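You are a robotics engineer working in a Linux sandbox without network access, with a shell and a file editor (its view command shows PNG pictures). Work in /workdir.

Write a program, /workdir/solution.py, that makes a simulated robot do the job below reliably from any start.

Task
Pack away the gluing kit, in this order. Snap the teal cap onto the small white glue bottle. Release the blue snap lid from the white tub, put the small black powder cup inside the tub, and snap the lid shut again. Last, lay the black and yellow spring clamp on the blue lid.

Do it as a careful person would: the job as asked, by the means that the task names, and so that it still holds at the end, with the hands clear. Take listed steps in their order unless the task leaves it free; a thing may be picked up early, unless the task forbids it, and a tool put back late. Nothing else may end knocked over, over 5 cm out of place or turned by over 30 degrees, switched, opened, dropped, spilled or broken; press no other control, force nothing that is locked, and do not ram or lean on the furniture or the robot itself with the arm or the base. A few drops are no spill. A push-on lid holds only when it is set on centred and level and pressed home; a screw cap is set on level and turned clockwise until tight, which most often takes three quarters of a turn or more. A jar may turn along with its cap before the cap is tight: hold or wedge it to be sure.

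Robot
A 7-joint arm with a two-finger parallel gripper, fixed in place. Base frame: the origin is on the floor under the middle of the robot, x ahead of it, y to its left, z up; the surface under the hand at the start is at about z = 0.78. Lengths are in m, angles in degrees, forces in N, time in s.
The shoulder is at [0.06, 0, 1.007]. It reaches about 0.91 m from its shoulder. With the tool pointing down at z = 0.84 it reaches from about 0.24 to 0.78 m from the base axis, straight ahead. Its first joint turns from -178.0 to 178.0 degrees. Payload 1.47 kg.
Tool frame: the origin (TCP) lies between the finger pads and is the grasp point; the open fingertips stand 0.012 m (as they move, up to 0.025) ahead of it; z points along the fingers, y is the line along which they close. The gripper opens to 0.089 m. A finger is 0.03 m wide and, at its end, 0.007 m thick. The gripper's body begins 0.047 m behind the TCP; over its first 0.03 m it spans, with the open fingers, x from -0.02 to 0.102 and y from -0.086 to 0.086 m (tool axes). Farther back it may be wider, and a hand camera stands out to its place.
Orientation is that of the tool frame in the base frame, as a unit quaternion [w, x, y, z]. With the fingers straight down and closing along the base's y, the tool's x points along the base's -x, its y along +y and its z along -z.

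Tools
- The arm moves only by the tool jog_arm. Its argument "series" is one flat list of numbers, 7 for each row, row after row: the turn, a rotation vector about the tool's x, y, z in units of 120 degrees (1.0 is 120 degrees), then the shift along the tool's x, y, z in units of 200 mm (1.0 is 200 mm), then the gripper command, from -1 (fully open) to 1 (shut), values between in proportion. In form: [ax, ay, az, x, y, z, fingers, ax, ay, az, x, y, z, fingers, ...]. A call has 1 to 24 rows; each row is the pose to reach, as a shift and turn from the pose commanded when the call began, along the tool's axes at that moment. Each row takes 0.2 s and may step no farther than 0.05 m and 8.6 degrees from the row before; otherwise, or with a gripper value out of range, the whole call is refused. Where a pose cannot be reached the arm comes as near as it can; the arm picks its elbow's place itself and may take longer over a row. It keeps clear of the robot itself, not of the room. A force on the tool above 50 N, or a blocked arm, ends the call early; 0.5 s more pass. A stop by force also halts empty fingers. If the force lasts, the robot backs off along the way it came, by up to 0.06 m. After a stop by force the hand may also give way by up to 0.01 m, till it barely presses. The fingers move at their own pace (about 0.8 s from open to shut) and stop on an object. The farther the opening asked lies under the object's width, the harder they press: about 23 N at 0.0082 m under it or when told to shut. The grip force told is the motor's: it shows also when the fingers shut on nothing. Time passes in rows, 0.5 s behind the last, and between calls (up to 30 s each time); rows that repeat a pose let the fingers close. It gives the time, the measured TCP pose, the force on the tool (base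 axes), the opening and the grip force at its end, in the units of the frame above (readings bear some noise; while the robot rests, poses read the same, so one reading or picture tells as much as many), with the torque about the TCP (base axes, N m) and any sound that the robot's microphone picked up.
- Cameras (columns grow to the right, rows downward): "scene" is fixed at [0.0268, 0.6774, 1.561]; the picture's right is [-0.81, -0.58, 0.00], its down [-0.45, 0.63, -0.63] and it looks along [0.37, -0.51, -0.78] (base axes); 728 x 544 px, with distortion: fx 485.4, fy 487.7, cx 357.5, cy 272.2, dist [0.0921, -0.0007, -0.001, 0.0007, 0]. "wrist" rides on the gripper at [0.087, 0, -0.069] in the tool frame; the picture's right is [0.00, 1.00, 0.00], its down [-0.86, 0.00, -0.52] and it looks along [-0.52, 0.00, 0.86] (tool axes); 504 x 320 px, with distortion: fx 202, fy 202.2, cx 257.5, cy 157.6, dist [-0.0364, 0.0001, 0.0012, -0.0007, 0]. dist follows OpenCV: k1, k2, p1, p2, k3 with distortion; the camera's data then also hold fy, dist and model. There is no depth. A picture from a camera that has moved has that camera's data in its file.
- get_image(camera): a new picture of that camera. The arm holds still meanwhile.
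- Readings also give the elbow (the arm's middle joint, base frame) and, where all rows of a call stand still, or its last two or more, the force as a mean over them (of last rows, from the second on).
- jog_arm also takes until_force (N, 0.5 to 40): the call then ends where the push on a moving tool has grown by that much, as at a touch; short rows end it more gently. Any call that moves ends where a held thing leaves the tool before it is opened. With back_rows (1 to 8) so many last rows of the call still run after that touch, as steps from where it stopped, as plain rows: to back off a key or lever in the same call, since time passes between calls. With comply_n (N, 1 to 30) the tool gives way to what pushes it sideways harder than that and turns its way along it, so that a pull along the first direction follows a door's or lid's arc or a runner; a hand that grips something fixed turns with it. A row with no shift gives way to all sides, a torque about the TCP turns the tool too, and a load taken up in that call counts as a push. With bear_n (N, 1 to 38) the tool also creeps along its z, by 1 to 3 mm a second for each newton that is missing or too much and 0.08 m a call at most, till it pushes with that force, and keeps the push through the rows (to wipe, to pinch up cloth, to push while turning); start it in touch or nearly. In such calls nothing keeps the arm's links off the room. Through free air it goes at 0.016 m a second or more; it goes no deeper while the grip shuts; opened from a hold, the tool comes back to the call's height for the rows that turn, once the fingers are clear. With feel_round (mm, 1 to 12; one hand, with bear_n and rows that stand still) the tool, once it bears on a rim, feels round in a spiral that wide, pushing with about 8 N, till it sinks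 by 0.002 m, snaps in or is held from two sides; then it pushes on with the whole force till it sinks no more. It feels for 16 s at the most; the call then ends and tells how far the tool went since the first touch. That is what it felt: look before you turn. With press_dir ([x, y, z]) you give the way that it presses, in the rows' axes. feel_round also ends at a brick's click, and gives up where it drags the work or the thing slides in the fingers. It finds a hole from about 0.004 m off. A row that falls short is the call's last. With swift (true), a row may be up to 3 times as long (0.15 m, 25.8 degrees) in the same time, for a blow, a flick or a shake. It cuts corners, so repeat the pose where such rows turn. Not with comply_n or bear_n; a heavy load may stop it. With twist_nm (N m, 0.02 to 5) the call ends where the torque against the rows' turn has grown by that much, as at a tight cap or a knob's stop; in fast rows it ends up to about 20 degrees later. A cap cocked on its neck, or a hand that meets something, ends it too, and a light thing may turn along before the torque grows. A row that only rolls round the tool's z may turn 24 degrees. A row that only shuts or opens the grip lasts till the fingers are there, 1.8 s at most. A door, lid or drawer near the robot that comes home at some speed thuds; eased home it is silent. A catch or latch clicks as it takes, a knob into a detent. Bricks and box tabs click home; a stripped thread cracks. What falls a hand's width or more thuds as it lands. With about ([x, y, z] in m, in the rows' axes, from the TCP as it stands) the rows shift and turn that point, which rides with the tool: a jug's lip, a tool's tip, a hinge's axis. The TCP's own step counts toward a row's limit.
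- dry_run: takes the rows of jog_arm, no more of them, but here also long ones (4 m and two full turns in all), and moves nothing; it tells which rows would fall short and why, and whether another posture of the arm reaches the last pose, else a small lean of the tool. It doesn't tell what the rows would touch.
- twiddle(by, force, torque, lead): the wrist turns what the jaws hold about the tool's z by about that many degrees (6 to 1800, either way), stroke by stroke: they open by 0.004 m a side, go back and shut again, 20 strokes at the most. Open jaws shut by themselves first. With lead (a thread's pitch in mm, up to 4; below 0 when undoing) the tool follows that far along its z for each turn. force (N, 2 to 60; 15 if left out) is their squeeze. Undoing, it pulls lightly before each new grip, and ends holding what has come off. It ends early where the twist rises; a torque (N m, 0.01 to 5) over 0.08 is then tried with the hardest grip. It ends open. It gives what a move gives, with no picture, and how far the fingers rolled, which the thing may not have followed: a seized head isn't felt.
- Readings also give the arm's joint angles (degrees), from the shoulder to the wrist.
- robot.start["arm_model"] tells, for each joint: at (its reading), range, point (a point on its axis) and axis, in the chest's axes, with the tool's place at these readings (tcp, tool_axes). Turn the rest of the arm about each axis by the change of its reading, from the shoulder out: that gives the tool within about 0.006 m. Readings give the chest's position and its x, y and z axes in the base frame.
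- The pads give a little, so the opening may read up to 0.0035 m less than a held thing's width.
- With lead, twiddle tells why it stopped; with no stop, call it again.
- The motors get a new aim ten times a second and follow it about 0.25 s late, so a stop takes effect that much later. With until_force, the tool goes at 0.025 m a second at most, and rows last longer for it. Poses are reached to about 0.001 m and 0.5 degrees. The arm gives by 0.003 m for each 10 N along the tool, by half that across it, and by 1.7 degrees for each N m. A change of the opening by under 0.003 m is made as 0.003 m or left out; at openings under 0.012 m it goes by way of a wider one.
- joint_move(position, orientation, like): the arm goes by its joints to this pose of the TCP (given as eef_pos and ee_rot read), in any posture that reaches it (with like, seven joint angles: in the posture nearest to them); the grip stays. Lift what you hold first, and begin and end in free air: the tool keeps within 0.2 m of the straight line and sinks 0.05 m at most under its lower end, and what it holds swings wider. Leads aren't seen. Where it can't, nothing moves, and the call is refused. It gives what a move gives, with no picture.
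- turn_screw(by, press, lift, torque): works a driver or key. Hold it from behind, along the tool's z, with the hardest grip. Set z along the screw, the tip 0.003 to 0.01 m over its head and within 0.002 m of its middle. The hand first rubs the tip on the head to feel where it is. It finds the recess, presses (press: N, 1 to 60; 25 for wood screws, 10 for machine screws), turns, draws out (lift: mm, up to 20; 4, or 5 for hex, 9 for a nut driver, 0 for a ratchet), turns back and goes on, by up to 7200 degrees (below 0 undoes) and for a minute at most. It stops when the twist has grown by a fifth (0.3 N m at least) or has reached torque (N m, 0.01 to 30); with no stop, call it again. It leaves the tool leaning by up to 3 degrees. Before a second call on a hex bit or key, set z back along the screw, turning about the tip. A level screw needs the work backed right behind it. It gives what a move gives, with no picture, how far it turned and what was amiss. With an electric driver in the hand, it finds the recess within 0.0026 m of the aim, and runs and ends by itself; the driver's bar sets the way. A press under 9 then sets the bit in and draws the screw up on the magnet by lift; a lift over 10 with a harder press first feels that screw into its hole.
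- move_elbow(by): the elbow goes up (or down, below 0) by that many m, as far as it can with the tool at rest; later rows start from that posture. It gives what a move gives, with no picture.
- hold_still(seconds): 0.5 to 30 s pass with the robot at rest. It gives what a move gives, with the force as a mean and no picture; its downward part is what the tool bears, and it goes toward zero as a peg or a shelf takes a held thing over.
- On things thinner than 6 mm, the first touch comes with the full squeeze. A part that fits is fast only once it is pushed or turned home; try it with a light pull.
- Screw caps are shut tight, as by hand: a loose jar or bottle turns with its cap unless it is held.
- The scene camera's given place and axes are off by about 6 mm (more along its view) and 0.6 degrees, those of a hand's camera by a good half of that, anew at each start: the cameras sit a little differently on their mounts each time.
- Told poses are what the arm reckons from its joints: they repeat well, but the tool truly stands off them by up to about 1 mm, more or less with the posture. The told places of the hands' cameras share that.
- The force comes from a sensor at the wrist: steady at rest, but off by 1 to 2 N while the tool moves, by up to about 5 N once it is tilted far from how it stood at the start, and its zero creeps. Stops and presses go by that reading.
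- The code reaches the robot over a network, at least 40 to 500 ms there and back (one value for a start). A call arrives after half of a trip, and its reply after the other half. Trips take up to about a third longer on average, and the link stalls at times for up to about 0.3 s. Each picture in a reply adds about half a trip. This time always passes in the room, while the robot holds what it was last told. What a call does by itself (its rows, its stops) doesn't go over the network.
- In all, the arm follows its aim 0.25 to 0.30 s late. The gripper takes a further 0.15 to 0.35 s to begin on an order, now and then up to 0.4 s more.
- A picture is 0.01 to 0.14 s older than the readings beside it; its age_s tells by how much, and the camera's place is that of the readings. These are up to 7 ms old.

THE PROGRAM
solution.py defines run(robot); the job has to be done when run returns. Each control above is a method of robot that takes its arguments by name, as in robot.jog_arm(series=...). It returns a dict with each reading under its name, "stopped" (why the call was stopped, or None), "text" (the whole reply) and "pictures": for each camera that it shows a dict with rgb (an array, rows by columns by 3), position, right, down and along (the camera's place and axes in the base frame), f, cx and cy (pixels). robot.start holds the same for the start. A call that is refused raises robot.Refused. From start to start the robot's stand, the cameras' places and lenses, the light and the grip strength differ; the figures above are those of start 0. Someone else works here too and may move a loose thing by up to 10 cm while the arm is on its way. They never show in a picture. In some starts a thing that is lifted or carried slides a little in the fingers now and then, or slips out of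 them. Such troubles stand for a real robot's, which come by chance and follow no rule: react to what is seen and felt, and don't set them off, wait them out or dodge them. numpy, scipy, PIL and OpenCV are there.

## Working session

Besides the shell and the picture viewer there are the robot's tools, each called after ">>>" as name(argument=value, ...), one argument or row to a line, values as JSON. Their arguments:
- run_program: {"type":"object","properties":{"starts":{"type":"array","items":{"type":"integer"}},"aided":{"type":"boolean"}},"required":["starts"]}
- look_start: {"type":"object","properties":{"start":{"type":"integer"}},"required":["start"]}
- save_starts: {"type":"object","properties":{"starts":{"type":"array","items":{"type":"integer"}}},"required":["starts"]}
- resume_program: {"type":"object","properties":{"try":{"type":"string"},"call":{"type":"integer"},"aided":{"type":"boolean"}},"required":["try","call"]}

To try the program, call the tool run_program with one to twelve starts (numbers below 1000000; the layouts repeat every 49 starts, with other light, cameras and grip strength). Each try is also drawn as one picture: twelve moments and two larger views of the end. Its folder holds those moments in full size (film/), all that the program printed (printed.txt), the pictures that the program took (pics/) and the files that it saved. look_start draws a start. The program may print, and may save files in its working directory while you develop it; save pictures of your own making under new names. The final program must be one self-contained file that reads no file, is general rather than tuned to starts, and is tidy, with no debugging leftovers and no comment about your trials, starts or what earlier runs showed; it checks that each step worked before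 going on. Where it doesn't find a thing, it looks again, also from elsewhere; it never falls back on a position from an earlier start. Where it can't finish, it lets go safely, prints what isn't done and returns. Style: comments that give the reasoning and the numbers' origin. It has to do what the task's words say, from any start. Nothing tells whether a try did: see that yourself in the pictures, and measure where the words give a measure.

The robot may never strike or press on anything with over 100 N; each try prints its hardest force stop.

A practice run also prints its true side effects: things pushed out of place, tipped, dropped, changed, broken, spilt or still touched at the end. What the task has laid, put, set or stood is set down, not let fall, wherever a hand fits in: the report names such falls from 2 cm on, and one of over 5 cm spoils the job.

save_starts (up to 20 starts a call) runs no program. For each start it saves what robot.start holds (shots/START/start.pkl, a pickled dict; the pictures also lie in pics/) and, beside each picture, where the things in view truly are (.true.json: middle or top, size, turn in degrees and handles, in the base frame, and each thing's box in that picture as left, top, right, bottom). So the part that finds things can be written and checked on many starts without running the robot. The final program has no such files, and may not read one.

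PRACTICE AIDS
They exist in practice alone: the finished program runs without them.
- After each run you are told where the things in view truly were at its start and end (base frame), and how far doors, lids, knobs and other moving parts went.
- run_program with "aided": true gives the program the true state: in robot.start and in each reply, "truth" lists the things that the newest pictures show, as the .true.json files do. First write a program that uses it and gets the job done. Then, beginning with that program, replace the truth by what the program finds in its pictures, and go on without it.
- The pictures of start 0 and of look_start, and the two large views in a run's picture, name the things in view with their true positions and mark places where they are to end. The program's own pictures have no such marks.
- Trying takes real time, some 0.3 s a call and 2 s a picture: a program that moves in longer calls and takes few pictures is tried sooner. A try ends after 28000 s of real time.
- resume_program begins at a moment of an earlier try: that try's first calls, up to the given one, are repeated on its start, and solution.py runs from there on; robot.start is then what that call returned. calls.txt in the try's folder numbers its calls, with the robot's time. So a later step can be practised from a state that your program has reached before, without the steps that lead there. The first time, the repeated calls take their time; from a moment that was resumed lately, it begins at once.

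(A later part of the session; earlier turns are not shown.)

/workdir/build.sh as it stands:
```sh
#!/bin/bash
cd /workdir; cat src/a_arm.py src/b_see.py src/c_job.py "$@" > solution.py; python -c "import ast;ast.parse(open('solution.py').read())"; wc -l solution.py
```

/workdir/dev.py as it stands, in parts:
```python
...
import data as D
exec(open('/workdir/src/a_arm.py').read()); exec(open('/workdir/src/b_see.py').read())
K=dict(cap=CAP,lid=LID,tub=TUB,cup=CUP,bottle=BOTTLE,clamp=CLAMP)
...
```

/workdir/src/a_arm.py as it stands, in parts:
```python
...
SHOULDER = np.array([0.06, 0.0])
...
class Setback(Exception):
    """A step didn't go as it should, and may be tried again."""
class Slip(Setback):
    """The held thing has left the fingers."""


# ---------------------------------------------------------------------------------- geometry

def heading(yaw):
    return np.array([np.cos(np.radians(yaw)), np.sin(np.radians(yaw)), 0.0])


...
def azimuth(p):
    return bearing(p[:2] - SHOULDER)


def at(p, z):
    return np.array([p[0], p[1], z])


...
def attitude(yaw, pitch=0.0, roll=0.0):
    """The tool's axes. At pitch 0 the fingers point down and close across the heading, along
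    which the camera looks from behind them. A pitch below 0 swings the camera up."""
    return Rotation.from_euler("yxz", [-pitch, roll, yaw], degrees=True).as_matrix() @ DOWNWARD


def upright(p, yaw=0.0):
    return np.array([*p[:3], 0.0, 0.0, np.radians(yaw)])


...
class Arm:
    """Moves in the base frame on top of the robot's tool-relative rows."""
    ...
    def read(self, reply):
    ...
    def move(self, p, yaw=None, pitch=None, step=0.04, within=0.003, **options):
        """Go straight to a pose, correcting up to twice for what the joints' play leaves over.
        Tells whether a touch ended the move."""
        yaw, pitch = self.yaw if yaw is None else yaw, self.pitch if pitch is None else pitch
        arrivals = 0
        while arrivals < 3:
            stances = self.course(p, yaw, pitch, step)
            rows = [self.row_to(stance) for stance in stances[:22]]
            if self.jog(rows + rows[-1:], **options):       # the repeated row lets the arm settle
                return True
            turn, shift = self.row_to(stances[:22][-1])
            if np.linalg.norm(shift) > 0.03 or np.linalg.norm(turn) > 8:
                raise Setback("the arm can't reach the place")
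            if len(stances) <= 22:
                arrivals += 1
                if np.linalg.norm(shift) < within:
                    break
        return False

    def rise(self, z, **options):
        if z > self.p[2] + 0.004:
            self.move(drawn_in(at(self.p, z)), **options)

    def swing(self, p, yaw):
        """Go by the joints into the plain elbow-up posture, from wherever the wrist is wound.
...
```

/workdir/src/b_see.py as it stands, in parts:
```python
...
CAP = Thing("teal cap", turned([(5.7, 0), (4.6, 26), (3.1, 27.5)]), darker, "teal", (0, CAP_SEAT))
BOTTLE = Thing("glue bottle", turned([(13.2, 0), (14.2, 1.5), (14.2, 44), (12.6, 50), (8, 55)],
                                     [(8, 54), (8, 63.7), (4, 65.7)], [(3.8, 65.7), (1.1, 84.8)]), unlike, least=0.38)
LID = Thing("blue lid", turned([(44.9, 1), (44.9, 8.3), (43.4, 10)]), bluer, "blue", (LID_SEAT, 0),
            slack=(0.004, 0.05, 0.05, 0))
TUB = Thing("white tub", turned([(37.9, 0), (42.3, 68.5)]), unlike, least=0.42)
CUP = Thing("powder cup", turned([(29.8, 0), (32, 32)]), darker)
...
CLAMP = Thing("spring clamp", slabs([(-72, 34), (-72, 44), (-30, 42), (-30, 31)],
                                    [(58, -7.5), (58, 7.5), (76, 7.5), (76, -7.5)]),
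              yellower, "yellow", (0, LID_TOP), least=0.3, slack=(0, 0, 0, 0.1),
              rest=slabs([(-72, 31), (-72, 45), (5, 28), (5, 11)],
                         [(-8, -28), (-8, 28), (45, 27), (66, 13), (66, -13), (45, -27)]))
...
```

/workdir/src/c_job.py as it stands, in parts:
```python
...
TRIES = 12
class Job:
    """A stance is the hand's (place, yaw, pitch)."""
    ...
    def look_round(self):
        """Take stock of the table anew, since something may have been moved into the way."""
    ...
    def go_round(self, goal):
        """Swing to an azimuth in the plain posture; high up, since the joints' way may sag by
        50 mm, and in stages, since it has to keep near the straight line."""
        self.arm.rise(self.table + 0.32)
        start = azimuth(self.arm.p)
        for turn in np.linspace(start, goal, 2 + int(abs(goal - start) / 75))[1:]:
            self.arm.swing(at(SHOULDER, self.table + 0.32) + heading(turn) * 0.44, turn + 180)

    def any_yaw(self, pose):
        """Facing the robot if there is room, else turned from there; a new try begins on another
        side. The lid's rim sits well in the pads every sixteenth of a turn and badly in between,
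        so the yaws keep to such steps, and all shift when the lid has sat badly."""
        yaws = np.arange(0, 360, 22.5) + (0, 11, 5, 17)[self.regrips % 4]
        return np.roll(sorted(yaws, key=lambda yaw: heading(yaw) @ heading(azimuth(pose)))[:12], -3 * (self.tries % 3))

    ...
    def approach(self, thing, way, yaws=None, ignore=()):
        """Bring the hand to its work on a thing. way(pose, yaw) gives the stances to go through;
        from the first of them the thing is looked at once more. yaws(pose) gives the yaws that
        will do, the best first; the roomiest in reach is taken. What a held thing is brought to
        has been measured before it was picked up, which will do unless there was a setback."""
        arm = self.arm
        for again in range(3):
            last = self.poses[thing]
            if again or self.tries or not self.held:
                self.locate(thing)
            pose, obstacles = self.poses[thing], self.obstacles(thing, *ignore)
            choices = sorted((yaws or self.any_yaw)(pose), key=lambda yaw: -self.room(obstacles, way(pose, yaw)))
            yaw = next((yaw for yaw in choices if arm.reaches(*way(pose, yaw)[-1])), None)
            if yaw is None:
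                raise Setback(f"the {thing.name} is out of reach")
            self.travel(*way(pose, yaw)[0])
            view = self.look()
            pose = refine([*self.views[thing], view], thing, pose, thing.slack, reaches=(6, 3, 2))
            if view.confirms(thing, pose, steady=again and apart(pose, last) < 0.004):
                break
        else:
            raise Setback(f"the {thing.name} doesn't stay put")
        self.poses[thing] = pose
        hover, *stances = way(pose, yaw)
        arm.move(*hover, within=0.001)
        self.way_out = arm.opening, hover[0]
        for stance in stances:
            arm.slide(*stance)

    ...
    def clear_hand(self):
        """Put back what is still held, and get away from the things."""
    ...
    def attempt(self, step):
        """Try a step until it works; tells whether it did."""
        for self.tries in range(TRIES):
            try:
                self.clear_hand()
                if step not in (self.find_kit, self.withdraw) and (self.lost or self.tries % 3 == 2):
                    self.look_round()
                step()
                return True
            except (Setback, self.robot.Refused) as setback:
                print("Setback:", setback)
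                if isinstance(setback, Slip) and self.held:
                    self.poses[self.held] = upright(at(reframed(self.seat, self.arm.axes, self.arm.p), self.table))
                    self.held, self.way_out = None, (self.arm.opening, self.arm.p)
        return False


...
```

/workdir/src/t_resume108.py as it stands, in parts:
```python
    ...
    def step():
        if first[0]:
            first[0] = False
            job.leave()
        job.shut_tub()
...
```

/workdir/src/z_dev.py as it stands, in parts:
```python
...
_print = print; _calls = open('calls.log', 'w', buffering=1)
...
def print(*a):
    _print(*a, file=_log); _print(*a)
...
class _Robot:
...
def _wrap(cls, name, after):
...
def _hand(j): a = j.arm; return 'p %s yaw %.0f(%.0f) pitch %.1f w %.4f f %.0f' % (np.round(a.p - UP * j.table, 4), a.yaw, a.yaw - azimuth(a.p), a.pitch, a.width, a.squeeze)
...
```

```bash
cd /workdir && python - <<'E'
p='src/a_arm.py'; s=open(p).read()
s=s.replace('''    """The held thing has left the fingers."""
''','''    """The held thing has left the fingers."""


class Short(Setback):
    """A place is out of the arm's reach, at least in its present posture."""
''')
s=s.replace('''raise Setback("the arm can't reach the place")''','''raise Short("the arm can't reach the place")''')
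open(p,'w').write(s)
p='src/c_job.py'; s=open(p).read()
s=s.replace('''raise Setback(f"the {thing.name} is out of reach")''','''raise Short(f"the {thing.name} is out of reach")''')
old=s[s.index("        self.arm.rise(self.table + 0.32)\n"):s.index("    def any_yaw(")]
s=s.replace(old,'''        def high(turn):
            return at(SHOULDER, self.table + 0.32) + heading(turn) * 0.44

        arm, start = self.arm, azimuth(self.arm.p)
        try:
            arm.rise(high(start)[2])
        except Short:                       # an arm that has wound itself up only rises nearer the shoulder
            with suppress(Short):
                arm.move(high(start))
        for turn in np.linspace(start, goal, 2 + int(abs(goal - start) / 75))[1:]:
            arm.swing(high(turn), turn + 180)

''')
old=s[s.index("        for self.tries in range(TRIES):"):s.index("                if isinstance(setback, Slip) and self.held:")]
s=s.replace(old,'''        fell_short = False
        for self.tries in range(TRIES):
            try:
                with suppress(Short):
                    self.clear_hand()
                if fell_short:
                    self.go_round(azimuth(self.arm.p))
                if step not in (self.find_kit, self.withdraw) and (self.lost or self.tries % 3 == 2):
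                    self.look_round()
                step()
                return True
            except (Setback, self.robot.Refused) as setback:
                print("Setback:", setback)
                fell_short = isinstance(setback, Short)
''')
open(p,'w').write(s)
E
sed -n '/def clear_hand/,/^def run/p' src/c_job.py
```

```text
    def clear_hand(self):
        """Put back what is still held, and get away from the things."""
        arm = self.arm
        if self.held:
            p, yaw, pitch = self.home
            arm.rise(self.table + self.hold.carry, step=0.015)
            self.travel(p + UP * 0.025, yaw, pitch)
            arm.feel(p - UP * 0.008)
            self.way_out = arm.opening, p
        if self.way_out:
            self.leave()

    def attempt(self, step):
        """Try a step until it works; tells whether it did."""
        fell_short = False
        for self.tries in range(TRIES):
            try:
                with suppress(Short):
                    self.clear_hand()
                if fell_short:
                    self.go_round(azimuth(self.arm.p))
                if step not in (self.find_kit, self.withdraw) and (self.lost or self.tries % 3 == 2):
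                    self.look_round()
                step()
                return True
            except (Setback, self.robot.Refused) as setback:
                print("Setback:", setback)
                fell_short = isinstance(setback, Short)
                if isinstance(setback, Slip) and self.held:
                    self.poses[self.held] = upright(at(reframed(self.seat, self.arm.axes, self.arm.p), self.table))
                    self.held, self.way_out = None, (self.arm.opening, self.arm.p)
        return False


def run(robot):
```

```bash
cd /workdir && python - <<'E'
p='src/c_job.py'; s=open(p).read()
s=s.replace('''                if fell_short:
                    self.go_round(azimuth(self.arm.p))
''','''                if fell_short or self.held or self.way_out:     # the arm may have wound itself up
                    self.go_round(azimuth(self.arm.p))
                    self.clear_hand()
''')
open(p,'w').write(s)
E
cat > src/t_side.py <<'E'

def run(robot):
    robot = _Robot(robot)
    job = Job(robot); arm = job.arm
    job.table = 0.7801
    job.middle = azimuth(np.array([0.404, 0.262]))
    job.poses = {TUB: upright([0.404, 0.263, job.table]), BOTTLE: upright([0.643, 0.134, job.table]), CUP: upright([0.509, 0.368, job.table]),
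                 CAP: upright([0.456, 0.103, job.table]), CLAMP: upright([0.235, 0.515, job.table], -45), LID: upright([0.404, 0.263, 0.843])}
    job.ground = cv2.convexHull(np.float32([[0.65, 0.13], [0.57, 0.06], [0.36, 0.26], [0.23, 0.55], [0.53, 0.39]]))
    job.mount[:] = [-0.0014, -0.0015, -0.003, *np.radians([0.18, -0.18, -0.01])]
    arm.opening = 0.04
    print(job.attempt(job.cap_bottle), job.attempt(job.withdraw))
_wrap(Job, 'go_round', lambda j, a, r: _hand(j))
_read = Arm.read
def _rd(s, reply):
    _read(s, reply); _print('     ', reply.get('joint angles'), reply.get('elbow'), file=_calls)
Arm.read = _rd
E
./build.sh src/z_dev.py src/t_side.py
```

```text
1392 solution.py
```

>>> resume_program(
  try="089_start7919",
  call=263,
)

```text
start 7919: the program ran to its end; ended at 602 s after 101 calls; force stops 0; side effects: none; picture: runs/093_start7919/film.png
truly, at the start (base frame, m): instant glue bottle middle [0.643, 0.134, 0.823], turned -45.0 degrees; soda tub middle [0.403, 0.262, 0.815], turned -45.0 degrees; small powder cup middle [0.509, 0.368, 0.796], turned -45.0 degrees; spring clamp middle [0.25, 0.531, 0.792], turned -45.0 degrees; tub lid middle [0.403, 0.262, 0.848], turned -45.0 degrees; pipe lamp body middle [0.459, 0.543, 0.836], turned -69.0 degrees; marked pipe middle [0.24, 0.707, 0.848], turned -45.0 degrees
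truly, at the end (base frame, m): instant glue bottle middle [0.643, 0.134, 0.823], turned -45.0 degrees; soda tub middle [0.404, 0.263, 0.815], turned -45.0 degrees; small powder cup middle [0.509, 0.368, 0.796], turned -45.0 degrees; spring clamp middle [0.25, 0.531, 0.792], turned -45.0 degrees; tub lid middle [0.404, 0.263, 0.848], turned -45.0 degrees; glue cap middle [0.643, 0.134, 0.86], turned -20.0 degrees; teaspoon middle [0.739, 0.223, 0.787], turned 37.0 degrees; eraser middle [0.849, 0.339, 0.786], turned 25.0 degrees; paper sheet middle [0.923, 0.074, 0.78], its own corners [[0.743, 0.102, 0.78], [0.957, -0.104, 0.78], [1.103, 0.047, 0.78], [0.889, 0.253, 0.78]], 100% lying open
truly, parts that move: kitchen scale tare button slides from 0 (shut) to 2 (open) mm: -0 at the start, -0 to -0 on the way, -0 at the end
Setback: the hand met something on its way
True True
```

```bash
cd /workdir && cut -c1-200 runs/093_start7919/log.txt; paste - - < <(tail -n +2 runs/093_start7919/calls.log | grep -v "get_image\|dry_run") | cut -c1-220 | awk 'NR%2==1' | head -50
```

```text
 441.6 #4   search glue bottle v1 score 0.77 [0.644 0.134 0.78  0.    0.    0.   ]  0.2s
 445.7 #8   search teal cap v3 score 0.76 [0.446 0.114 0.786 1.214 1.051 0.   ]  0.6s
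 455.1 #13   confirm teal cap edged 0.92 seen 1.00 rel 1.00 
 459.4 #15 approach teal cap  | p [0.4584 0.1008 0.0253] yaw 131(117) pitch -0.2 w 0.0400 f 0
 462.1 #17 grip 0 -> w 0.0133 f 28.2
 464.6 #19 check_grip teal cap seat [-18.3   0.2  19.8] pitch -92.0 
 472.8 #23 check_grip teal cap seat [-21.8  -0.9  19.2] pitch -95.0 
 472.8 #23   confirm glue bottle edged 0.85 seen 0.10 rel 0.82 
 478.2 #26 check_grip teal cap seat [-21.8  -0.9  19.2] pitch -95.0 
 480.8 #28 check_grip teal cap seat [-21.8  -0.9  19.2] pitch -95.0 
 480.8 #28   search glue bottle v8 score 0.76 [0.644 0.134 0.78  0.    0.    0.   ]  0.2s
 487.2 #32 check_grip teal cap seat [-21.8  -0.9  19.2] pitch -95.0 
 487.2 #32   confirm glue bottle edged 0.93 seen 0.15 rel 1.00 
 491.3 #35   ! approach Setback('the hand met something on its way') p [0.6419 0.1126 0.1035] yaw 263(252) pitch -95.1 w 0.0127 f 28
Setback: the hand met something on its way
 508.4 #42 grip 0.04 -> w 0.0396 f 0.0
 510.7 #43 leave 
 515.5 #47   search teal cap v11 score 0.74 [0.443 0.12  0.786 1.235 1.026 0.   ]  0.6s
 520.2 #51   search glue bottle v13 score 0.79 [0.644 0.134 0.78  0.    0.    0.   ]  0.2s
 525.4 #55   search teal cap v15 score 0.76 [0.443 0.12  0.786 1.24  1.02  0.   ]  0.6s
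 534.0 #59   confirm teal cap edged 0.91 seen 1.00 rel 1.00 
 538.2 #61 approach teal cap  | p [0.4543 0.1056 0.0253] yaw 129(114) pitch -0.2 w 0.0396 f 0
 540.9 #63 grip 0 -> w 0.0133 f 27.4
 543.4 #65 check_grip teal cap seat [-18.4   0.   19.7] pitch -92.2 
 546.3 #67 check_grip teal cap seat [-18.4   0.   19.7] pitch -92.2 
 549.6 #69 check_grip teal cap seat [-18.4   0.   19.7] pitch -92.2 
 549.6 #69   search glue bottle v19 score 0.77 [0.644 0.134 0.78  0.    0.    0.   ]  0.2s
 556.8 #73 check_grip teal cap seat [-18.4   0.   19.7] pitch -92.2 
 556.8 #73   confirm glue bottle edged 0.85 seen 0.13 rel 1.00 
 560.0 #75 approach glue bottle  | p [0.6426 0.1536 0.0926] yaw 93(78) pitch -92.2 w 0.0133 f 28
 563.3 #77 touch the teal cap off -0.4 mm
 566.1 #79 grip 0.04 -> w 0.0400 f 0.0
 567.7 #80 leave 
 574.2 #84   search teal cap v22 score 0.77 [0.642 0.135 0.847 0.    0.    0.   ]  0.6s
 579.0 #88   confirm teal cap edged 0.88 seen 0.66 rel 1.00 
 580.3 #89 approach teal cap  | p [0.6417 0.1346 0.1344] yaw 157(144) pitch 0.4 w 0.0000 f 22
 584.4 #91 touch the top of the teal cap off 0.0 mm
 596.4 #98 SOUND ['heard: snap'] None
 600.4 #100 leave 
True True
#1 439.9 jog_arm 2 {} [0.6131, 0.0853, 0.9401] F [-0.2, -1.2, 0.3] w 0.04 	      [-121.0, -32.5, 117.1, 96.8, 30.8, 69.7, -24.4] [0.192, 0.1281, 1.2408]
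#5 444.1 jog_arm 6 {} [0.4074, 0.1319, 0.9405] F [0.0, -1.3, 0.2] w 0.0396 	      [-40.5, -31.1, 55.1, 137.5, 28.0, 64.6, -17.1] [-0.0082, 0.1139, 1.273]
#10 449.3 jog_arm 10 {} [0.4581, 0.1014, 0.9409] F [0.3, -1.1, 0.1] w 0.04 	      [-63.0, -31.4, 69.1, 130.0, 32.1, 65.8, 37.9] [0.0421, 0.144, 1.2671]
#12 455.1 jog_arm 2 {'until_force': 6} [0.4584, 0.1007, 0.8427] F [-0.1, -1.3, 0.1] w 0.04 	      [-78.1, -25.9, 91.1, 137.0, 35.5, 48.7, 36.6] [0.0851, 0.1371, 1.27]
#15 459.4 jog_arm 11 {'until_force': 2.5} [0.4584, 0.1008, 0.8054] F [0.2, -1.2, 0.4] w 0.04 	      [-87.4, -26.8, 102.8, 138.5, 40.3, 42.6, 34.1] [0.105, 0.145, 1.2629]
#17 462.1 jog_arm 3 {} [0.4585, 0.1006, 0.8054] F [0.1, -1.4, 0.2] w 0.0133 	      [-87.7, -26.9, 102.9, 138.3, 40.2, 42.9, 34.0] [0.105, 0.145, 1.2629]
#21 471.0 jog_arm 23 {} [0.6402, 0.1136, 0.9149] F [0.4, -1.6, 0.5] w 0.0133 	      [-150.0, -66.5, 118.5, 99.6, 129.4, 133.4, -130.4] [0.325, 0.0991, 1.1007]
#24 474.1 jog_arm 2 {} [0.6409, 0.1137, 0.9162] F [0.3, -2.0, 0.3] w 0.0127 	      [-150.4, -66.7, 118.6, 98.8, 129.3, 133.6, -130.7] [0.325, 0.0979, 1.1]
#27 480.8 jog_arm 8 {} [0.6252, 0.2123, 0.9145] F [0.3, -1.4, 0.4] w 0.0127 	      [-111.1, -76.8, 80.9, 81.9, 78.0, 100.7, -28.0] [0.2099, 0.2459, 1.0819]
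#31 487.2 jog_arm 4 {'until_force': 6} [0.6422, 0.1137, 0.8937] F [0.5, -1.8, 0.7] w 0.0127 	      [-150.9, -71.9, 119.2, 97.6, 135.7, 136.4, -129.4] [0.3331, 0.0988, 1.0739]
#34 490.2 jog_arm 6 {'until_force': 2.5} [0.6419, 0.1126, 0.8836] F [0.2, -1.9, 1.3] w 0.0127 stopped in row 5: the force on the tool changed by as much a	      [-151.5, -73.1, 119.9, 96.9, 136.0, 136.6, -130.6] [0.3351,
#36 492.8 jog_arm 4 {} [0.6415, 0.1124, 0.9148] F [0.3, -1.9, 0.4] w 0.0127 	      [-150.2, -69.4, 118.0, 99.0, 134.7, 136.6, -128.1] [0.329, 0.101, 1.087]
#38 502.4 jog_arm 10 {'until_force': 6} [0.4583, 0.1002, 0.8298] F [0.0, -1.3, 0.1] w 0.0127 	      [-81.4, -66.6, 85.5, 133.9, 69.9, 76.9, 15.2] [0.0722, 0.272, 1.127]
#40 505.9 jog_arm 3 {'until_force': 3.0} [0.4591, 0.1012, 0.8052] F [-0.1, -1.1, 1.0] w 0.0127 stopped in row 2: the force on the tool changed by as much a	      [-82.6, -67.6, 89.4, 134.3, 73.3, 74.9, 14.4] [0.077, 0.27
#42 508.4 jog_arm 3 {} [0.4591, 0.1012, 0.8052] F [0.0, -1.3, 0.3] w 0.0396 	      [-82.6, -67.6, 89.4, 134.3, 73.3, 74.9, 14.4] [0.077, 0.2749, 1.1191]
#44 513.4 jog_arm 10 {} [0.4184, 0.0687, 0.94] F [-0.2, -1.4, 0.5] w 0.0396 	      [-66.9, -51.7, 63.8, 136.7, 46.1, 77.6, -44.7] [0.0191, 0.2168, 1.207]
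#48 518.6 jog_arm 7 {} [0.5961, 0.1642, 0.9395] F [-0.3, -1.1, 0.5] w 0.0396 	      [-113.4, -33.2, 117.4, 95.8, 31.0, 70.6, -16.0] [0.175, 0.1469, 1.2389]
#52 522.6 jog_arm 6 {} [0.417, 0.0694, 0.9398] F [0.1, -1.0, 0.3] w 0.0396 	      [-49.4, -33.5, 53.9, 139.2, 29.7, 65.1, -31.4] [0.004, 0.1311, 1.268]
#57 529.2 jog_arm 11 {} [0.4535, 0.1057, 0.9399] F [0.1, -1.1, 0.4] w 0.0396 	      [-63.0, -33.6, 69.2, 130.4, 33.9, 66.9, 38.2] [0.037, 0.1531, 1.2609]
#60 535.3 jog_arm 2 {} [0.4536, 0.1054, 0.8428] F [-0.1, -1.1, 0.7] w 0.0396 	      [-75.8, -28.6, 89.3, 137.7, 39.1, 49.9, 36.7] [0.0771, 0.1481, 1.2652]
#62 539.6 jog_arm 1 {} [0.4543, 0.1057, 0.8054] F [-0.1, -1.1, 0.6] w 0.0133 	      [-84.9, -29.3, 101.0, 138.5, 43.0, 44.4, 34.3] [0.0978, 0.1562, 1.258]
#64 543.4 jog_arm 9 {} [0.4544, 0.1062, 0.9146] F [0.0, -1.0, 0.4] w 0.0133 	      [-64.1, -31.2, 72.9, 132.9, 33.9, 61.8, 38.9] [0.0448, 0.1468, 1.2661]
#68 549.6 jog_arm 8 {} [0.6621, 0.056, 0.9155] F [0.1, -1.1, 0.6] w 0.0133 	      [-135.7, -40.5, 125.6, 85.6, 34.2, 71.3, -27.5] [0.243, 0.119, 1.2102]
#72 556.8 jog_arm 4 {'until_force': 6} [0.6428, 0.1549, 0.8916] F [-0.2, -0.7, 0.7] w 0.0133 	      [-123.7, -102.8, 83.8, 36.1, 12.3, 107.2, 96.0] [0.2629, 0.21, 0.9469]
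#75 560.0 jog_arm 6 {'until_force': 2.5} [0.6426, 0.1536, 0.8727] F [-0.2, -0.9, 0.3] w 0.0133 	      [-126.4, -103.7, 84.1, 31.1, 12.9, 109.3, 98.6] [0.2721, 0.1991, 0.943]
#77 563.3 jog_arm 3 {'until_force': 3.0} [0.6417, 0.1535, 0.8643] F [-0.1, -1.0, 1.4] w 0.0133 stopped in row 3: the force on the tool changed by as much a	      [-129.2, -102.5, 89.9, 25.9, 7.6, 111.4, 101.3] [0.282, 0.
#79 566.1 jog_arm 3 {} [0.6417, 0.1535, 0.8643] F [0.0, -0.9, 0.5] w 0.04 	      [-129.2, -102.5, 89.9, 25.9, 7.6, 111.4, 101.3] [0.282, 0.1877, 0.9439]
#81 572.4 jog_arm 20 {} [0.5948, 0.1634, 0.9404] F [0.0, -0.9, 0.4] w 0.0 	      [-115.9, -29.8, 122.1, 96.7, 26.6, 68.7, -13.0] [0.174, 0.133, 1.2469]
#86 577.1 jog_arm 6 {} [0.6414, 0.1346, 0.9408] F [0.0, -1.0, 0.3] w 0.0 	      [-124.0, -40.6, 119.0, 85.2, 36.2, 75.4, 14.1] [0.2151, 0.1491, 1.213]
#89 580.3 jog_arm 2 {} [0.6417, 0.1346, 0.9145] F [0.1, -1.0, 0.2] w 0.0 	      [-124.8, -41.8, 121.2, 87.0, 36.8, 72.6, 14.1] [0.2201, 0.1511, 1.2069]
#91 584.4 jog_arm 3 {'until_force': 3.0} [0.6423, 0.1343, 0.8997] F [0.0, -0.8, 1.0] w 0.0 stopped in row 3: the force on the tool changed by as much a	      [-124.9, -42.9, 121.6, 88.0, 37.9, 71.0, 13.4] [0.222, 0.155, 
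#93 587.8 jog_arm 5 {'bear_n': 10} [0.6437, 0.1345, 0.8995] F [-1.5, -0.7, 10.5] w 0.0 	      [-124.8, -43.0, 121.5, 88.1, 38.3, 70.6, 13.2] [0.222, 0.155, 1.2021]
#95 591.1 jog_arm 5 {'bear_n': 18} [0.6428, 0.1342, 0.8989] F [-2.3, -0.6, 19.0] w 0.0 	      [-124.3, -42.8, 121.2, 88.9, 38.5, 69.9, 13.0] [0.2202, 0.156, 1.204]
#97 594.5 jog_arm 5 {'bear_n': 26} [0.6432, 0.1344, 0.8985] F [-2.4, -0.3, 25.8] w 0.0 	      [-124.1, -42.8, 121.2, 89.1, 38.7, 69.5, 12.8] [0.2202, 0.156, 1.204]
#99 598.9 jog_arm 9 {'bear_n': 1} [0.6426, 0.1345, 0.8986] F [0.2, -0.9, 1.0] w 0.0 	      [-124.6, -43.4, 121.2, 88.0, 38.5, 71.1, 13.1] [0.223, 0.156, 1.2011]
#101 601.8 jog_arm 4 {} [0.6419, 0.1341, 1.0301] F [0.3, -0.8, 0.5] w 0.0888 	      [-126.5, -38.6, 115.8, 72.7, 34.3, 88.0, 16.8] [0.2171, 0.133, 1.2222]
```

>>> resume_program(
  try="089_start7919",
  call=258,
)

```text
start 7919: the program ran to its end; ended at 580 s after 95 calls; force stops 0; side effects: none; picture: runs/094_start7919/film.png
truly, at the start (base frame, m): instant glue bottle middle [0.643, 0.134, 0.823], turned -45.0 degrees; soda tub middle [0.403, 0.262, 0.815], turned -45.0 degrees; small powder cup middle [0.509, 0.368, 0.796], turned -45.0 degrees; spring clamp middle [0.25, 0.531, 0.792], turned -45.0 degrees; tub lid middle [0.403, 0.262, 0.848], turned -45.0 degrees; pipe lamp body middle [0.459, 0.543, 0.836], turned -69.0 degrees; marked pipe middle [0.24, 0.707, 0.848], turned -45.0 degrees
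truly, at the end (base frame, m): instant glue bottle middle [0.644, 0.134, 0.823], turned -45.0 degrees; soda tub middle [0.404, 0.263, 0.815], turned -45.0 degrees; small powder cup middle [0.509, 0.368, 0.796], turned -45.0 degrees; spring clamp middle [0.25, 0.531, 0.792], turned -45.0 degrees; tub lid middle [0.404, 0.263, 0.848], turned -45.0 degrees; glue cap middle [0.644, 0.134, 0.86], turned 71.0 degrees; teaspoon middle [0.739, 0.223, 0.787], turned 37.0 degrees; eraser middle [0.849, 0.339, 0.786], turned 25.0 degrees; paper sheet middle [0.923, 0.074, 0.78], its own corners [[0.743, 0.102, 0.78], [0.957, -0.104, 0.78], [1.103, 0.047, 0.78], [0.889, 0.253, 0.78]], 100% lying open
truly, parts that move: kitchen scale tare button slides from 0 (shut) to 2 (open) mm: -0 at the start, -0 to -0 on the way, -0 at the end
Setback: the teal cap is out of reach
True True
```

```bash
cd /workdir && d=$(ls -d runs/* | tail -1); cut -c1-200 $d/log.txt | head -24; grep -v "get_image\|dry_run" $d/calls.log | tail -n +2 | paste - - | cut -c1-200 | head -20
```

```text
 437.7 #5   search glue bottle v1 score 0.77 [0.643 0.135 0.78  0.    0.    0.   ]  0.2s
 442.4 #9   search teal cap v3 score 0.17 [0.389 0.231 0.847 0.    0.    0.   ]  0.6s
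 447.5 #14   search teal cap v5 score 0.19 [0.43  0.307 0.78  0.    0.    0.   ]  0.7s
 453.7 #18   search teal cap v7 score 0.76 [0.61  0.22  0.786 1.215 1.05  0.   ]  0.7s
 462.6 #23   search teal cap v9 score 0.80 [0.61  0.22  0.786 1.239 1.022 0.   ]  0.6s
 462.6 #24 dry would fall short: row 9 (row 9: joint 7 at its end (1 is at the shoulder); short by 0.004 m and 77.0 degrees; another posture of the arm reaches the last pose)
 462.6 #24   ! approach Short('the teal cap is out of reach') p [0.6664 0.2174 0.1603] yaw 312(292) pitch -0.0 w 0.0400 f 0
Setback: the teal cap is out of reach
 468.4 #26 go_round p [0.4743 0.1484 0.3195] yaw 200(180) pitch 0.1 w 0.0400 f 0
 479.1 #31   search teal cap v11 score 0.76 [0.61  0.22  0.786 1.227 1.036 0.   ]  0.6s
 483.7 #35   search glue bottle v13 score 0.78 [0.644 0.134 0.78  0.    0.    0.   ]  0.3s
 488.2 #39   search teal cap v15 score 0.77 [0.61  0.22  0.786 1.232 1.03  0.   ]  0.6s
 496.8 #43   confirm teal cap edged 0.90 seen 1.00 rel 1.00 
 500.9 #45 approach teal cap  | p [0.6217 0.2071 0.0248] yaw 130(110) pitch -0.2 w 0.0400 f 0
 503.7 #47 grip 0 -> w 0.0133 f 28.4
 506.2 #49 check_grip teal cap seat [-17.9   0.6  19.7] pitch -91.8 
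 509.1 #51 check_grip teal cap seat [-18.   -0.8  19.9] pitch -92.2 
 511.6 #53 check_grip teal cap seat [-18.   -0.8  19.9] pitch -92.2 
 511.6 #53   search glue bottle v19 score 0.76 [0.643 0.135 0.78  0.    0.    0.   ]  0.2s
 518.7 #57 check_grip teal cap seat [-18.1   0.1  17.6] pitch -91.5 
 518.7 #57   confirm glue bottle edged 0.68 seen 0.09 rel 0.75 
 524.8 #60 check_grip teal cap seat [-19.1  -0.6  16.8] pitch -91.8 
 527.3 #62 check_grip teal cap seat [-19.1  -0.6  16.8] pitch -91.8 
 527.3 #62   search glue bottle v22 score 0.77 [0.644 0.134 0.78  0.    0.    0.   ]  0.2s
#1 432.5 jog_arm 6 {} [0.4591, 0.2622, 0.9407] F [-0.1, -1.0, 0.3] w 0.04 	      [31.3, 60.1, 27.0, 40.6, -32.6, 138.3, -11.3] [0.2851, 0.164, 1.112]
#2 436.2 jog_arm 11 {} [0.5949, 0.1638, 0.9398] F [0.0, -0.8, 0.2] w 0.04 	      [-10.0, 21.0, 31.5, 97.7, -12.0, 64.8, 12.1] [0.209, 0.0019, 1.2641]
#4 437.7 jog_arm 3 {} [0.6128, 0.086, 0.9408] F [0.3, -1.0, 0.4] w 0.04 	      [-15.7, 20.4, 28.7, 97.7, -10.9, 64.6, 3.2] [0.207, -0.015, 1.2651]
#6 440.1 jog_arm 6 {} [0.4274, 0.0545, 0.9401] F [0.0, -1.4, 0.2] w 0.04 	      [-18.9, -19.0, 25.5, 138.9, 9.7, 58.8, -14.2] [0.019, 0.038, 1.299]
#8 442.4 jog_arm 3 {} [0.4066, 0.1312, 0.9401] F [0.0, -1.0, 0.5] w 0.04 	      [-15.9, -20.9, 34.2, 138.8, 13.3, 59.6, -4.7] [0.006, 0.0461, 1.2961]
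#10 444.6 jog_arm 4 {} [0.4067, 0.1309, 1.0402] F [0.1, -1.3, 0.2] w 0.04 	      [-15.3, -24.7, 29.8, 125.4, 12.1, 76.8, -5.1] [-0.0111, 0.0468, 1.2919]
#11 445.7 jog_arm 2 {} [0.4079, 0.1321, 1.0405] F [0.0, -0.9, 0.3] w 0.04 	      [-15.2, -24.4, 29.6, 125.2, 12.4, 76.8, -5.7] [-0.01, 0.046, 1.2931]
#13 447.5 jog_arm 4 {} [0.427, 0.0529, 1.0401] F [0.1, -1.3, 0.3] w 0.04 	      [-18.3, -23.2, 22.2, 125.9, 8.8, 75.6, -14.5] [-0.001, 0.0408, 1.2951]
#15 452.3 jog_arm 16 {} [0.4458, 0.0487, 1.0406] F [0.2, -1.2, 0.4] w 0.04 	      [-1.8, -17.6, 7.8, 122.5, 2.4, 75.0, -119.5] [0.0209, 0.0079, 1.3022]
#17 453.7 jog_arm 3 {} [0.5113, 0.0926, 1.0399] F [0.3, -1.5, 0.4] w 0.04 	      [0.1, -3.5, 11.1, 108.7, 0.7, 74.9, -113.4] [0.094, 0.0099, 1.303]
#19 456.1 jog_arm 4 {} [0.6066, 0.1646, 1.0403] F [0.0, -1.4, 0.3] w 0.04 	      [5.3, 19.3, 14.5, 80.7, -4.8, 80.7, -112.4] [0.203, 0.0259, 1.2671]
#20 460.9 jog_arm 12 {'until_force': 6} [0.6073, 0.1632, 0.94] F [0.1, -1.3, 0.6] w 0.04 	      [4.6, 21.1, 14.2, 94.6, -5.6, 64.9, -111.3] [0.212, 0.0251, 1.2622]
#22 462.6 jog_arm 4 {} [0.6664, 0.2174, 0.9404] F [-0.2, -1.1, 0.5] w 0.04 	      [10.6, 37.4, 14.1, 69.8, -8.9, 73.7, -107.7] [0.272, 0.053, 1.2089]
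#25 465.5 jog_arm 6 {} [0.6403, 0.2086, 1.1006] F [0.3, -1.4, 0.4] w 0.04 	      [13.0, 36.8, 14.7, 43.9, -8.9, 100.0, -108.7] [0.268, 0.061, 1.2109]
#26 468.4 joint_move 0 {} [0.4743, 0.1484, 1.0996] F [0.2, -1.1, 0.2] w 0.04 	      [14.4, -7.1, 4.8, 102.9, 0.7, 84.3, -0.7] [0.0739, 0.008, 1.3039]
#27 470.1 jog_arm 4 {} [0.5879, 0.1679, 1.1004] F [0.5, -1.2, 0.4] w 0.04 	      [18.1, 16.5, -0.6, 74.2, 0.2, 89.0, -4.1] [0.187, 0.041, 1.273]
#28 477.4 jog_arm 18 {'until_force': 6} [0.5876, 0.1675, 0.9398] F [0.2, -1.0, 0.3] w 0.04 	      [17.7, 17.4, -0.1, 99.2, 0.2, 63.7, -4.6] [0.191, 0.0419, 1.2711]
#30 479.1 jog_arm 4 {} [0.558, 0.2432, 0.9403] F [0.2, -1.3, 0.3] w 0.04 	      [23.7, 17.6, 2.8, 98.9, -1.2, 63.9, 5.2] [0.1859, 0.0579, 1.27]
#32 482.2 jog_arm 4 {} [0.5949, 0.1644, 0.9397] F [0.1, -1.2, 0.4] w 0.04 	      [17.9, 18.2, -1.0, 98.2, 0.5, 63.3, 3.8] [0.195, 0.0431, 1.2689]
#34 483.7 jog_arm 3 {} [0.6136, 0.0859, 0.9403] F [0.0, -1.4, 0.4] w 0.04 	      [11.8, 18.7, -3.5, 97.4, 1.4, 64.2, -5.1] [0.2009, 0.0259, 1.268]
```

```bash
cd /workdir && python - <<'E'
s=open('src/t_side.py').read()
s=s.replace("    print(job.attempt(job.cap_bottle)","""    q = [float(x) for x in np.roll(Rotation.from_matrix(attitude(193)).as_quat(), 1)]
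    for like in ([-172, -35, 174, 95, 5, 66, 0], [-174, -40, 160, 90, 15, 70, -10]):
        try:
            arm.read(robot.joint_move(position=[0.585, 0.163, 0.96], orientation=q, like=like)); break
        except robot.Refused as e: print(e)
    print(job.attempt(job.cap_bottle)""")
open('src/t_wound.py','w').write(s)
E
./build.sh src/z_dev.py src/t_wound.py
```

```text
1397 solution.py
```

>>> resume_program(
  try="089_start7919",
  call=263,
)

```text
start 7919: the program ran to its end; ended at 640 s after 136 calls; force stops 0; side effects: none; picture: runs/095_start7919/film.png
truly, at the start (base frame, m): instant glue bottle middle [0.643, 0.134, 0.823], turned -45.0 degrees; soda tub middle [0.403, 0.262, 0.815], turned -45.0 degrees; small powder cup middle [0.509, 0.368, 0.796], turned -45.0 degrees; spring clamp middle [0.25, 0.531, 0.792], turned -45.0 degrees; tub lid middle [0.403, 0.262, 0.848], turned -45.0 degrees; pipe lamp body middle [0.459, 0.543, 0.836], turned -69.0 degrees; marked pipe middle [0.24, 0.707, 0.848], turned -45.0 degrees
truly, at the end (base frame, m): instant glue bottle middle [0.645, 0.134, 0.823], turned -45.0 degrees; soda tub middle [0.404, 0.263, 0.815], turned -45.0 degrees; small powder cup middle [0.509, 0.368, 0.796], turned -45.0 degrees; spring clamp middle [0.25, 0.531, 0.792], turned -45.0 degrees; tub lid middle [0.404, 0.263, 0.848], turned -45.0 degrees; glue cap middle [0.645, 0.134, 0.86], turned 105.0 degrees; teaspoon middle [0.739, 0.223, 0.787], turned 37.0 degrees; eraser middle [0.849, 0.339, 0.786], turned 25.0 degrees; paper sheet middle [0.923, 0.074, 0.78], its own corners [[0.743, 0.102, 0.78], [0.957, -0.104, 0.78], [1.103, 0.047, 0.78], [0.889, 0.253, 0.78]], 100% lying open
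truly, parts that move: kitchen scale tare button slides from 0 (shut) to 2 (open) mm: -0 at the start, -0 to -0 on the way, -0 at the end
Setback: the arm can't reach the place
Setback: the arm can't reach the place
Setback: the arm can't reach the place
Setback: the arm can't reach the place
Setback: the arm can't reach the place
Setback: the arm can't reach the place
Setback: the arm can't reach the place
Setback: the arm can't reach the place
Setback: the held thing slipped out of the fingers
Setback: the arm can't reach the place
True True
```

```bash
cd /workdir && d=$(ls -d runs/* | tail -1); cut -c1-200 $d/log.txt | head -24; grep -v "get_image\|dry_run" $d/calls.log | tail -n +2 | paste - - | cut -c1-200 | head -20
```

```text
 445.0 #6   search glue bottle v1 score 0.76 [0.644 0.134 0.78  0.    0.    0.   ]  0.2s
 448.8 #10   search teal cap v3 score 0.77 [0.446 0.114 0.786 1.21  1.055 0.   ]  0.6s
 457.1 #14   confirm teal cap edged 0.91 seen 1.00 rel 1.00 
 461.3 #16 approach teal cap  | p [0.4585 0.1007 0.0251] yaw 131(117) pitch 0.2 w 0.0396 f 0
 464.1 #18 grip 0 -> w 0.0133 f 27.5
 466.6 #20 check_grip teal cap seat [-18.4   0.5  19.8] pitch -91.8 
 478.6 #26 check_grip teal cap seat [-18.4   0.5  19.8] pitch -91.8 
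 478.6 #26   confirm glue bottle edged 0.83 seen 0.11 rel 0.73 
 483.7 #28   ! approach Short("the arm can't reach the place") p [0.6583 0.0633 0.1352] yaw 202(196) pitch -11.6 w 0.0133 f 28
Setback: the arm can't reach the place
 490.9 #33 go_round p [0.4899 0.0931 0.3205] yaw 192(180) pitch -0.0 w 0.0133 f 28
Setback: the arm can't reach the place
 494.0 #37 go_round p [0.4897 0.0963 0.3205] yaw 192(180) pitch -0.1 w 0.0133 f 28
Setback: the arm can't reach the place
 497.6 #41 go_round p [0.4886 0.0977 0.3201] yaw 193(180) pitch -0.1 w 0.0133 f 28
Setback: the arm can't reach the place
 500.9 #45 go_round p [0.4892 0.1001 0.321 ] yaw 193(180) pitch -0.3 w 0.0133 f 28
Setback: the arm can't reach the place
 504.3 #49 go_round p [0.4879 0.1011 0.3211] yaw 193(180) pitch -0.3 w 0.0133 f 28
Setback: the arm can't reach the place
 507.7 #53 go_round p [0.4876 0.1027 0.3211] yaw 193(180) pitch -0.3 w 0.0133 f 28
Setback: the arm can't reach the place
 511.1 #57 go_round p [0.488  0.1028 0.3209] yaw 193(180) pitch -0.2 w 0.0133 f 28
Setback: the arm can't reach the place
#1 440.6 joint_move 0 {} [0.5852, 0.163, 0.96] F [0.2, -1.5, 0.5] w 0.04 	      [-151.7, -15.9, 167.4, 98.4, 3.9, 66.1, 1.6] [0.18, 0.0511, 1.2748]
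#2 441.7 jog_arm 2 {} [0.595, 0.1641, 0.9597] F [0.0, -1.1, 0.3] w 0.04 	      [-151.6, -17.9, 166.8, 95.7, 4.6, 66.9, 1.0] [0.188, 0.0548, 1.27]
#3 443.3 jog_arm 3 {'until_force': 6} [0.5951, 0.1646, 0.9401] F [0.0, -1.2, 0.4] w 0.04 	      [-147.7, -19.2, 162.5, 97.6, 6.0, 64.2, 0.2] [0.1899, 0.0641, 1.267]
#5 445.0 jog_arm 4 {} [0.6127, 0.086, 0.9401] F [0.1, -1.1, 0.4] w 0.04 	      [-142.7, -21.4, 146.8, 97.6, 12.4, 64.8, -12.4] [0.195, 0.0668, 1.2639]
#7 447.3 jog_arm 6 {} [0.427, 0.0543, 0.9392] F [0.2, -1.2, 0.2] w 0.04 	      [-138.4, 20.5, 148.8, 139.4, -12.0, 58.5, 3.7] [0.0331, -0.06, 1.2969]
#9 448.8 jog_arm 3 {} [0.4078, 0.1313, 0.9402] F [0.2, -1.2, 0.4] w 0.04 	      [-130.8, 19.1, 153.1, 138.7, -9.6, 58.9, 14.1] [0.0439, -0.0551, 1.2989]
#12 452.4 jog_arm 10 {} [0.4579, 0.0999, 0.9405] F [0.2, -1.1, 0.3] w 0.0396 	      [-134.2, 11.1, 149.6, 131.8, -6.5, 58.0, 68.2] [0.0711, -0.0269, 1.3028]
#13 457.1 jog_arm 11 {'until_force': 6} [0.4587, 0.1004, 0.8425] F [0.1, -1.2, 0.4] w 0.0396 	      [-129.7, -0.4, 144.0, 139.3, -0.3, 40.5, 63.3] [0.1121, 0.014, 1.3]
#15 458.4 jog_arm 2 {} [0.4577, 0.1002, 0.8428] F [0.2, -1.2, 0.4] w 0.04 	      [-129.7, 0.0, 143.8, 139.5, 0.3, 40.3, 62.7] [0.1109, 0.013, 1.3]
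#16 461.3 jog_arm 11 {'until_force': 2.5} [0.4585, 0.1007, 0.8052] F [0.3, -1.3, 0.4] w 0.0396 	      [-135.1, -6.3, 149.7, 140.8, 5.9, 33.8, 58.6] [0.1339, 0.036, 1.2929]
#17 462.8 jog_arm 1 {} [0.4585, 0.1007, 0.8054] F [0.1, -1.5, 1.0] w 0.0133 	      [-135.1, -6.3, 149.6, 140.8, 5.9, 33.9, 58.7] [0.133, 0.0358, 1.2929]
#18 464.1 jog_arm 3 {} [0.4585, 0.1007, 0.8054] F [-0.1, -1.5, 1.1] w 0.0133 	      [-135.1, -6.3, 149.6, 140.8, 5.9, 33.9, 58.7] [0.133, 0.0358, 1.2929]
#19 466.6 jog_arm 9 {} [0.4577, 0.1014, 0.915] F [0.1, -1.4, 0.2] w 0.0133 	      [-134.4, 8.9, 149.4, 134.3, -5.5, 53.4, 67.4] [0.0788, -0.0192, 1.303]
#22 473.8 jog_arm 23 {} [0.6403, 0.1137, 0.9157] F [0.5, -1.8, 0.3] w 0.0133 	      [-21.4, 89.6, 35.7, 31.5, -126.3, -85.9, 65.0] [0.3441, -0.0781, 0.9658]
#23 476.1 jog_arm 4 {'until_force': 6} [0.6391, 0.1131, 0.8927] F [0.4, -2.0, 0.6] w 0.0133 	      [-14.4, 90.0, 6.2, 30.7, -97.4, -93.5, 59.5] [0.345, -0.0669, 0.955]
#24 477.0 jog_arm 2 {'until_force': 6} [0.6391, 0.1129, 0.8927] F [0.3, -2.0, 0.7] w 0.0133 	      [-14.4, 90.0, 6.3, 30.7, -97.5, -93.5, 59.5] [0.345, -0.0669, 0.955]
#25 478.6 jog_arm 2 {'until_force': 6} [0.6394, 0.1127, 0.8917] F [0.5, -1.8, 0.6] w 0.0133 	      [-13.9, 91.3, 4.7, 28.2, -95.9, -94.1, 60.6] [0.3441, -0.0659, 0.9481]
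#27 479.9 jog_arm 2 {} [0.6406, 0.1131, 0.9151] F [0.3, -1.8, 0.4] w 0.0133 	      [-14.1, 87.0, 5.1, 32.7, -95.9, -94.4, 60.6] [0.3479, -0.067, 0.9699]
#28 483.7 jog_arm 17 {} [0.6583, 0.0633, 0.9153] F [0.1, -1.5, 0.5] w 0.0133 	      [11.9, 66.9, -45.3, 25.8, -133.7, -83.8, 152.0] [0.346, 0.022, 1.088]
#29 486.3 jog_arm 11 {} [0.4901, 0.0936, 0.9146] F [0.4, -1.5, 0.5] w 0.0133 	      [61.1, 73.1, -100.1, 100.6, -108.1, -94.6, 175.2] [0.239, 0.2179, 1.1011]
```

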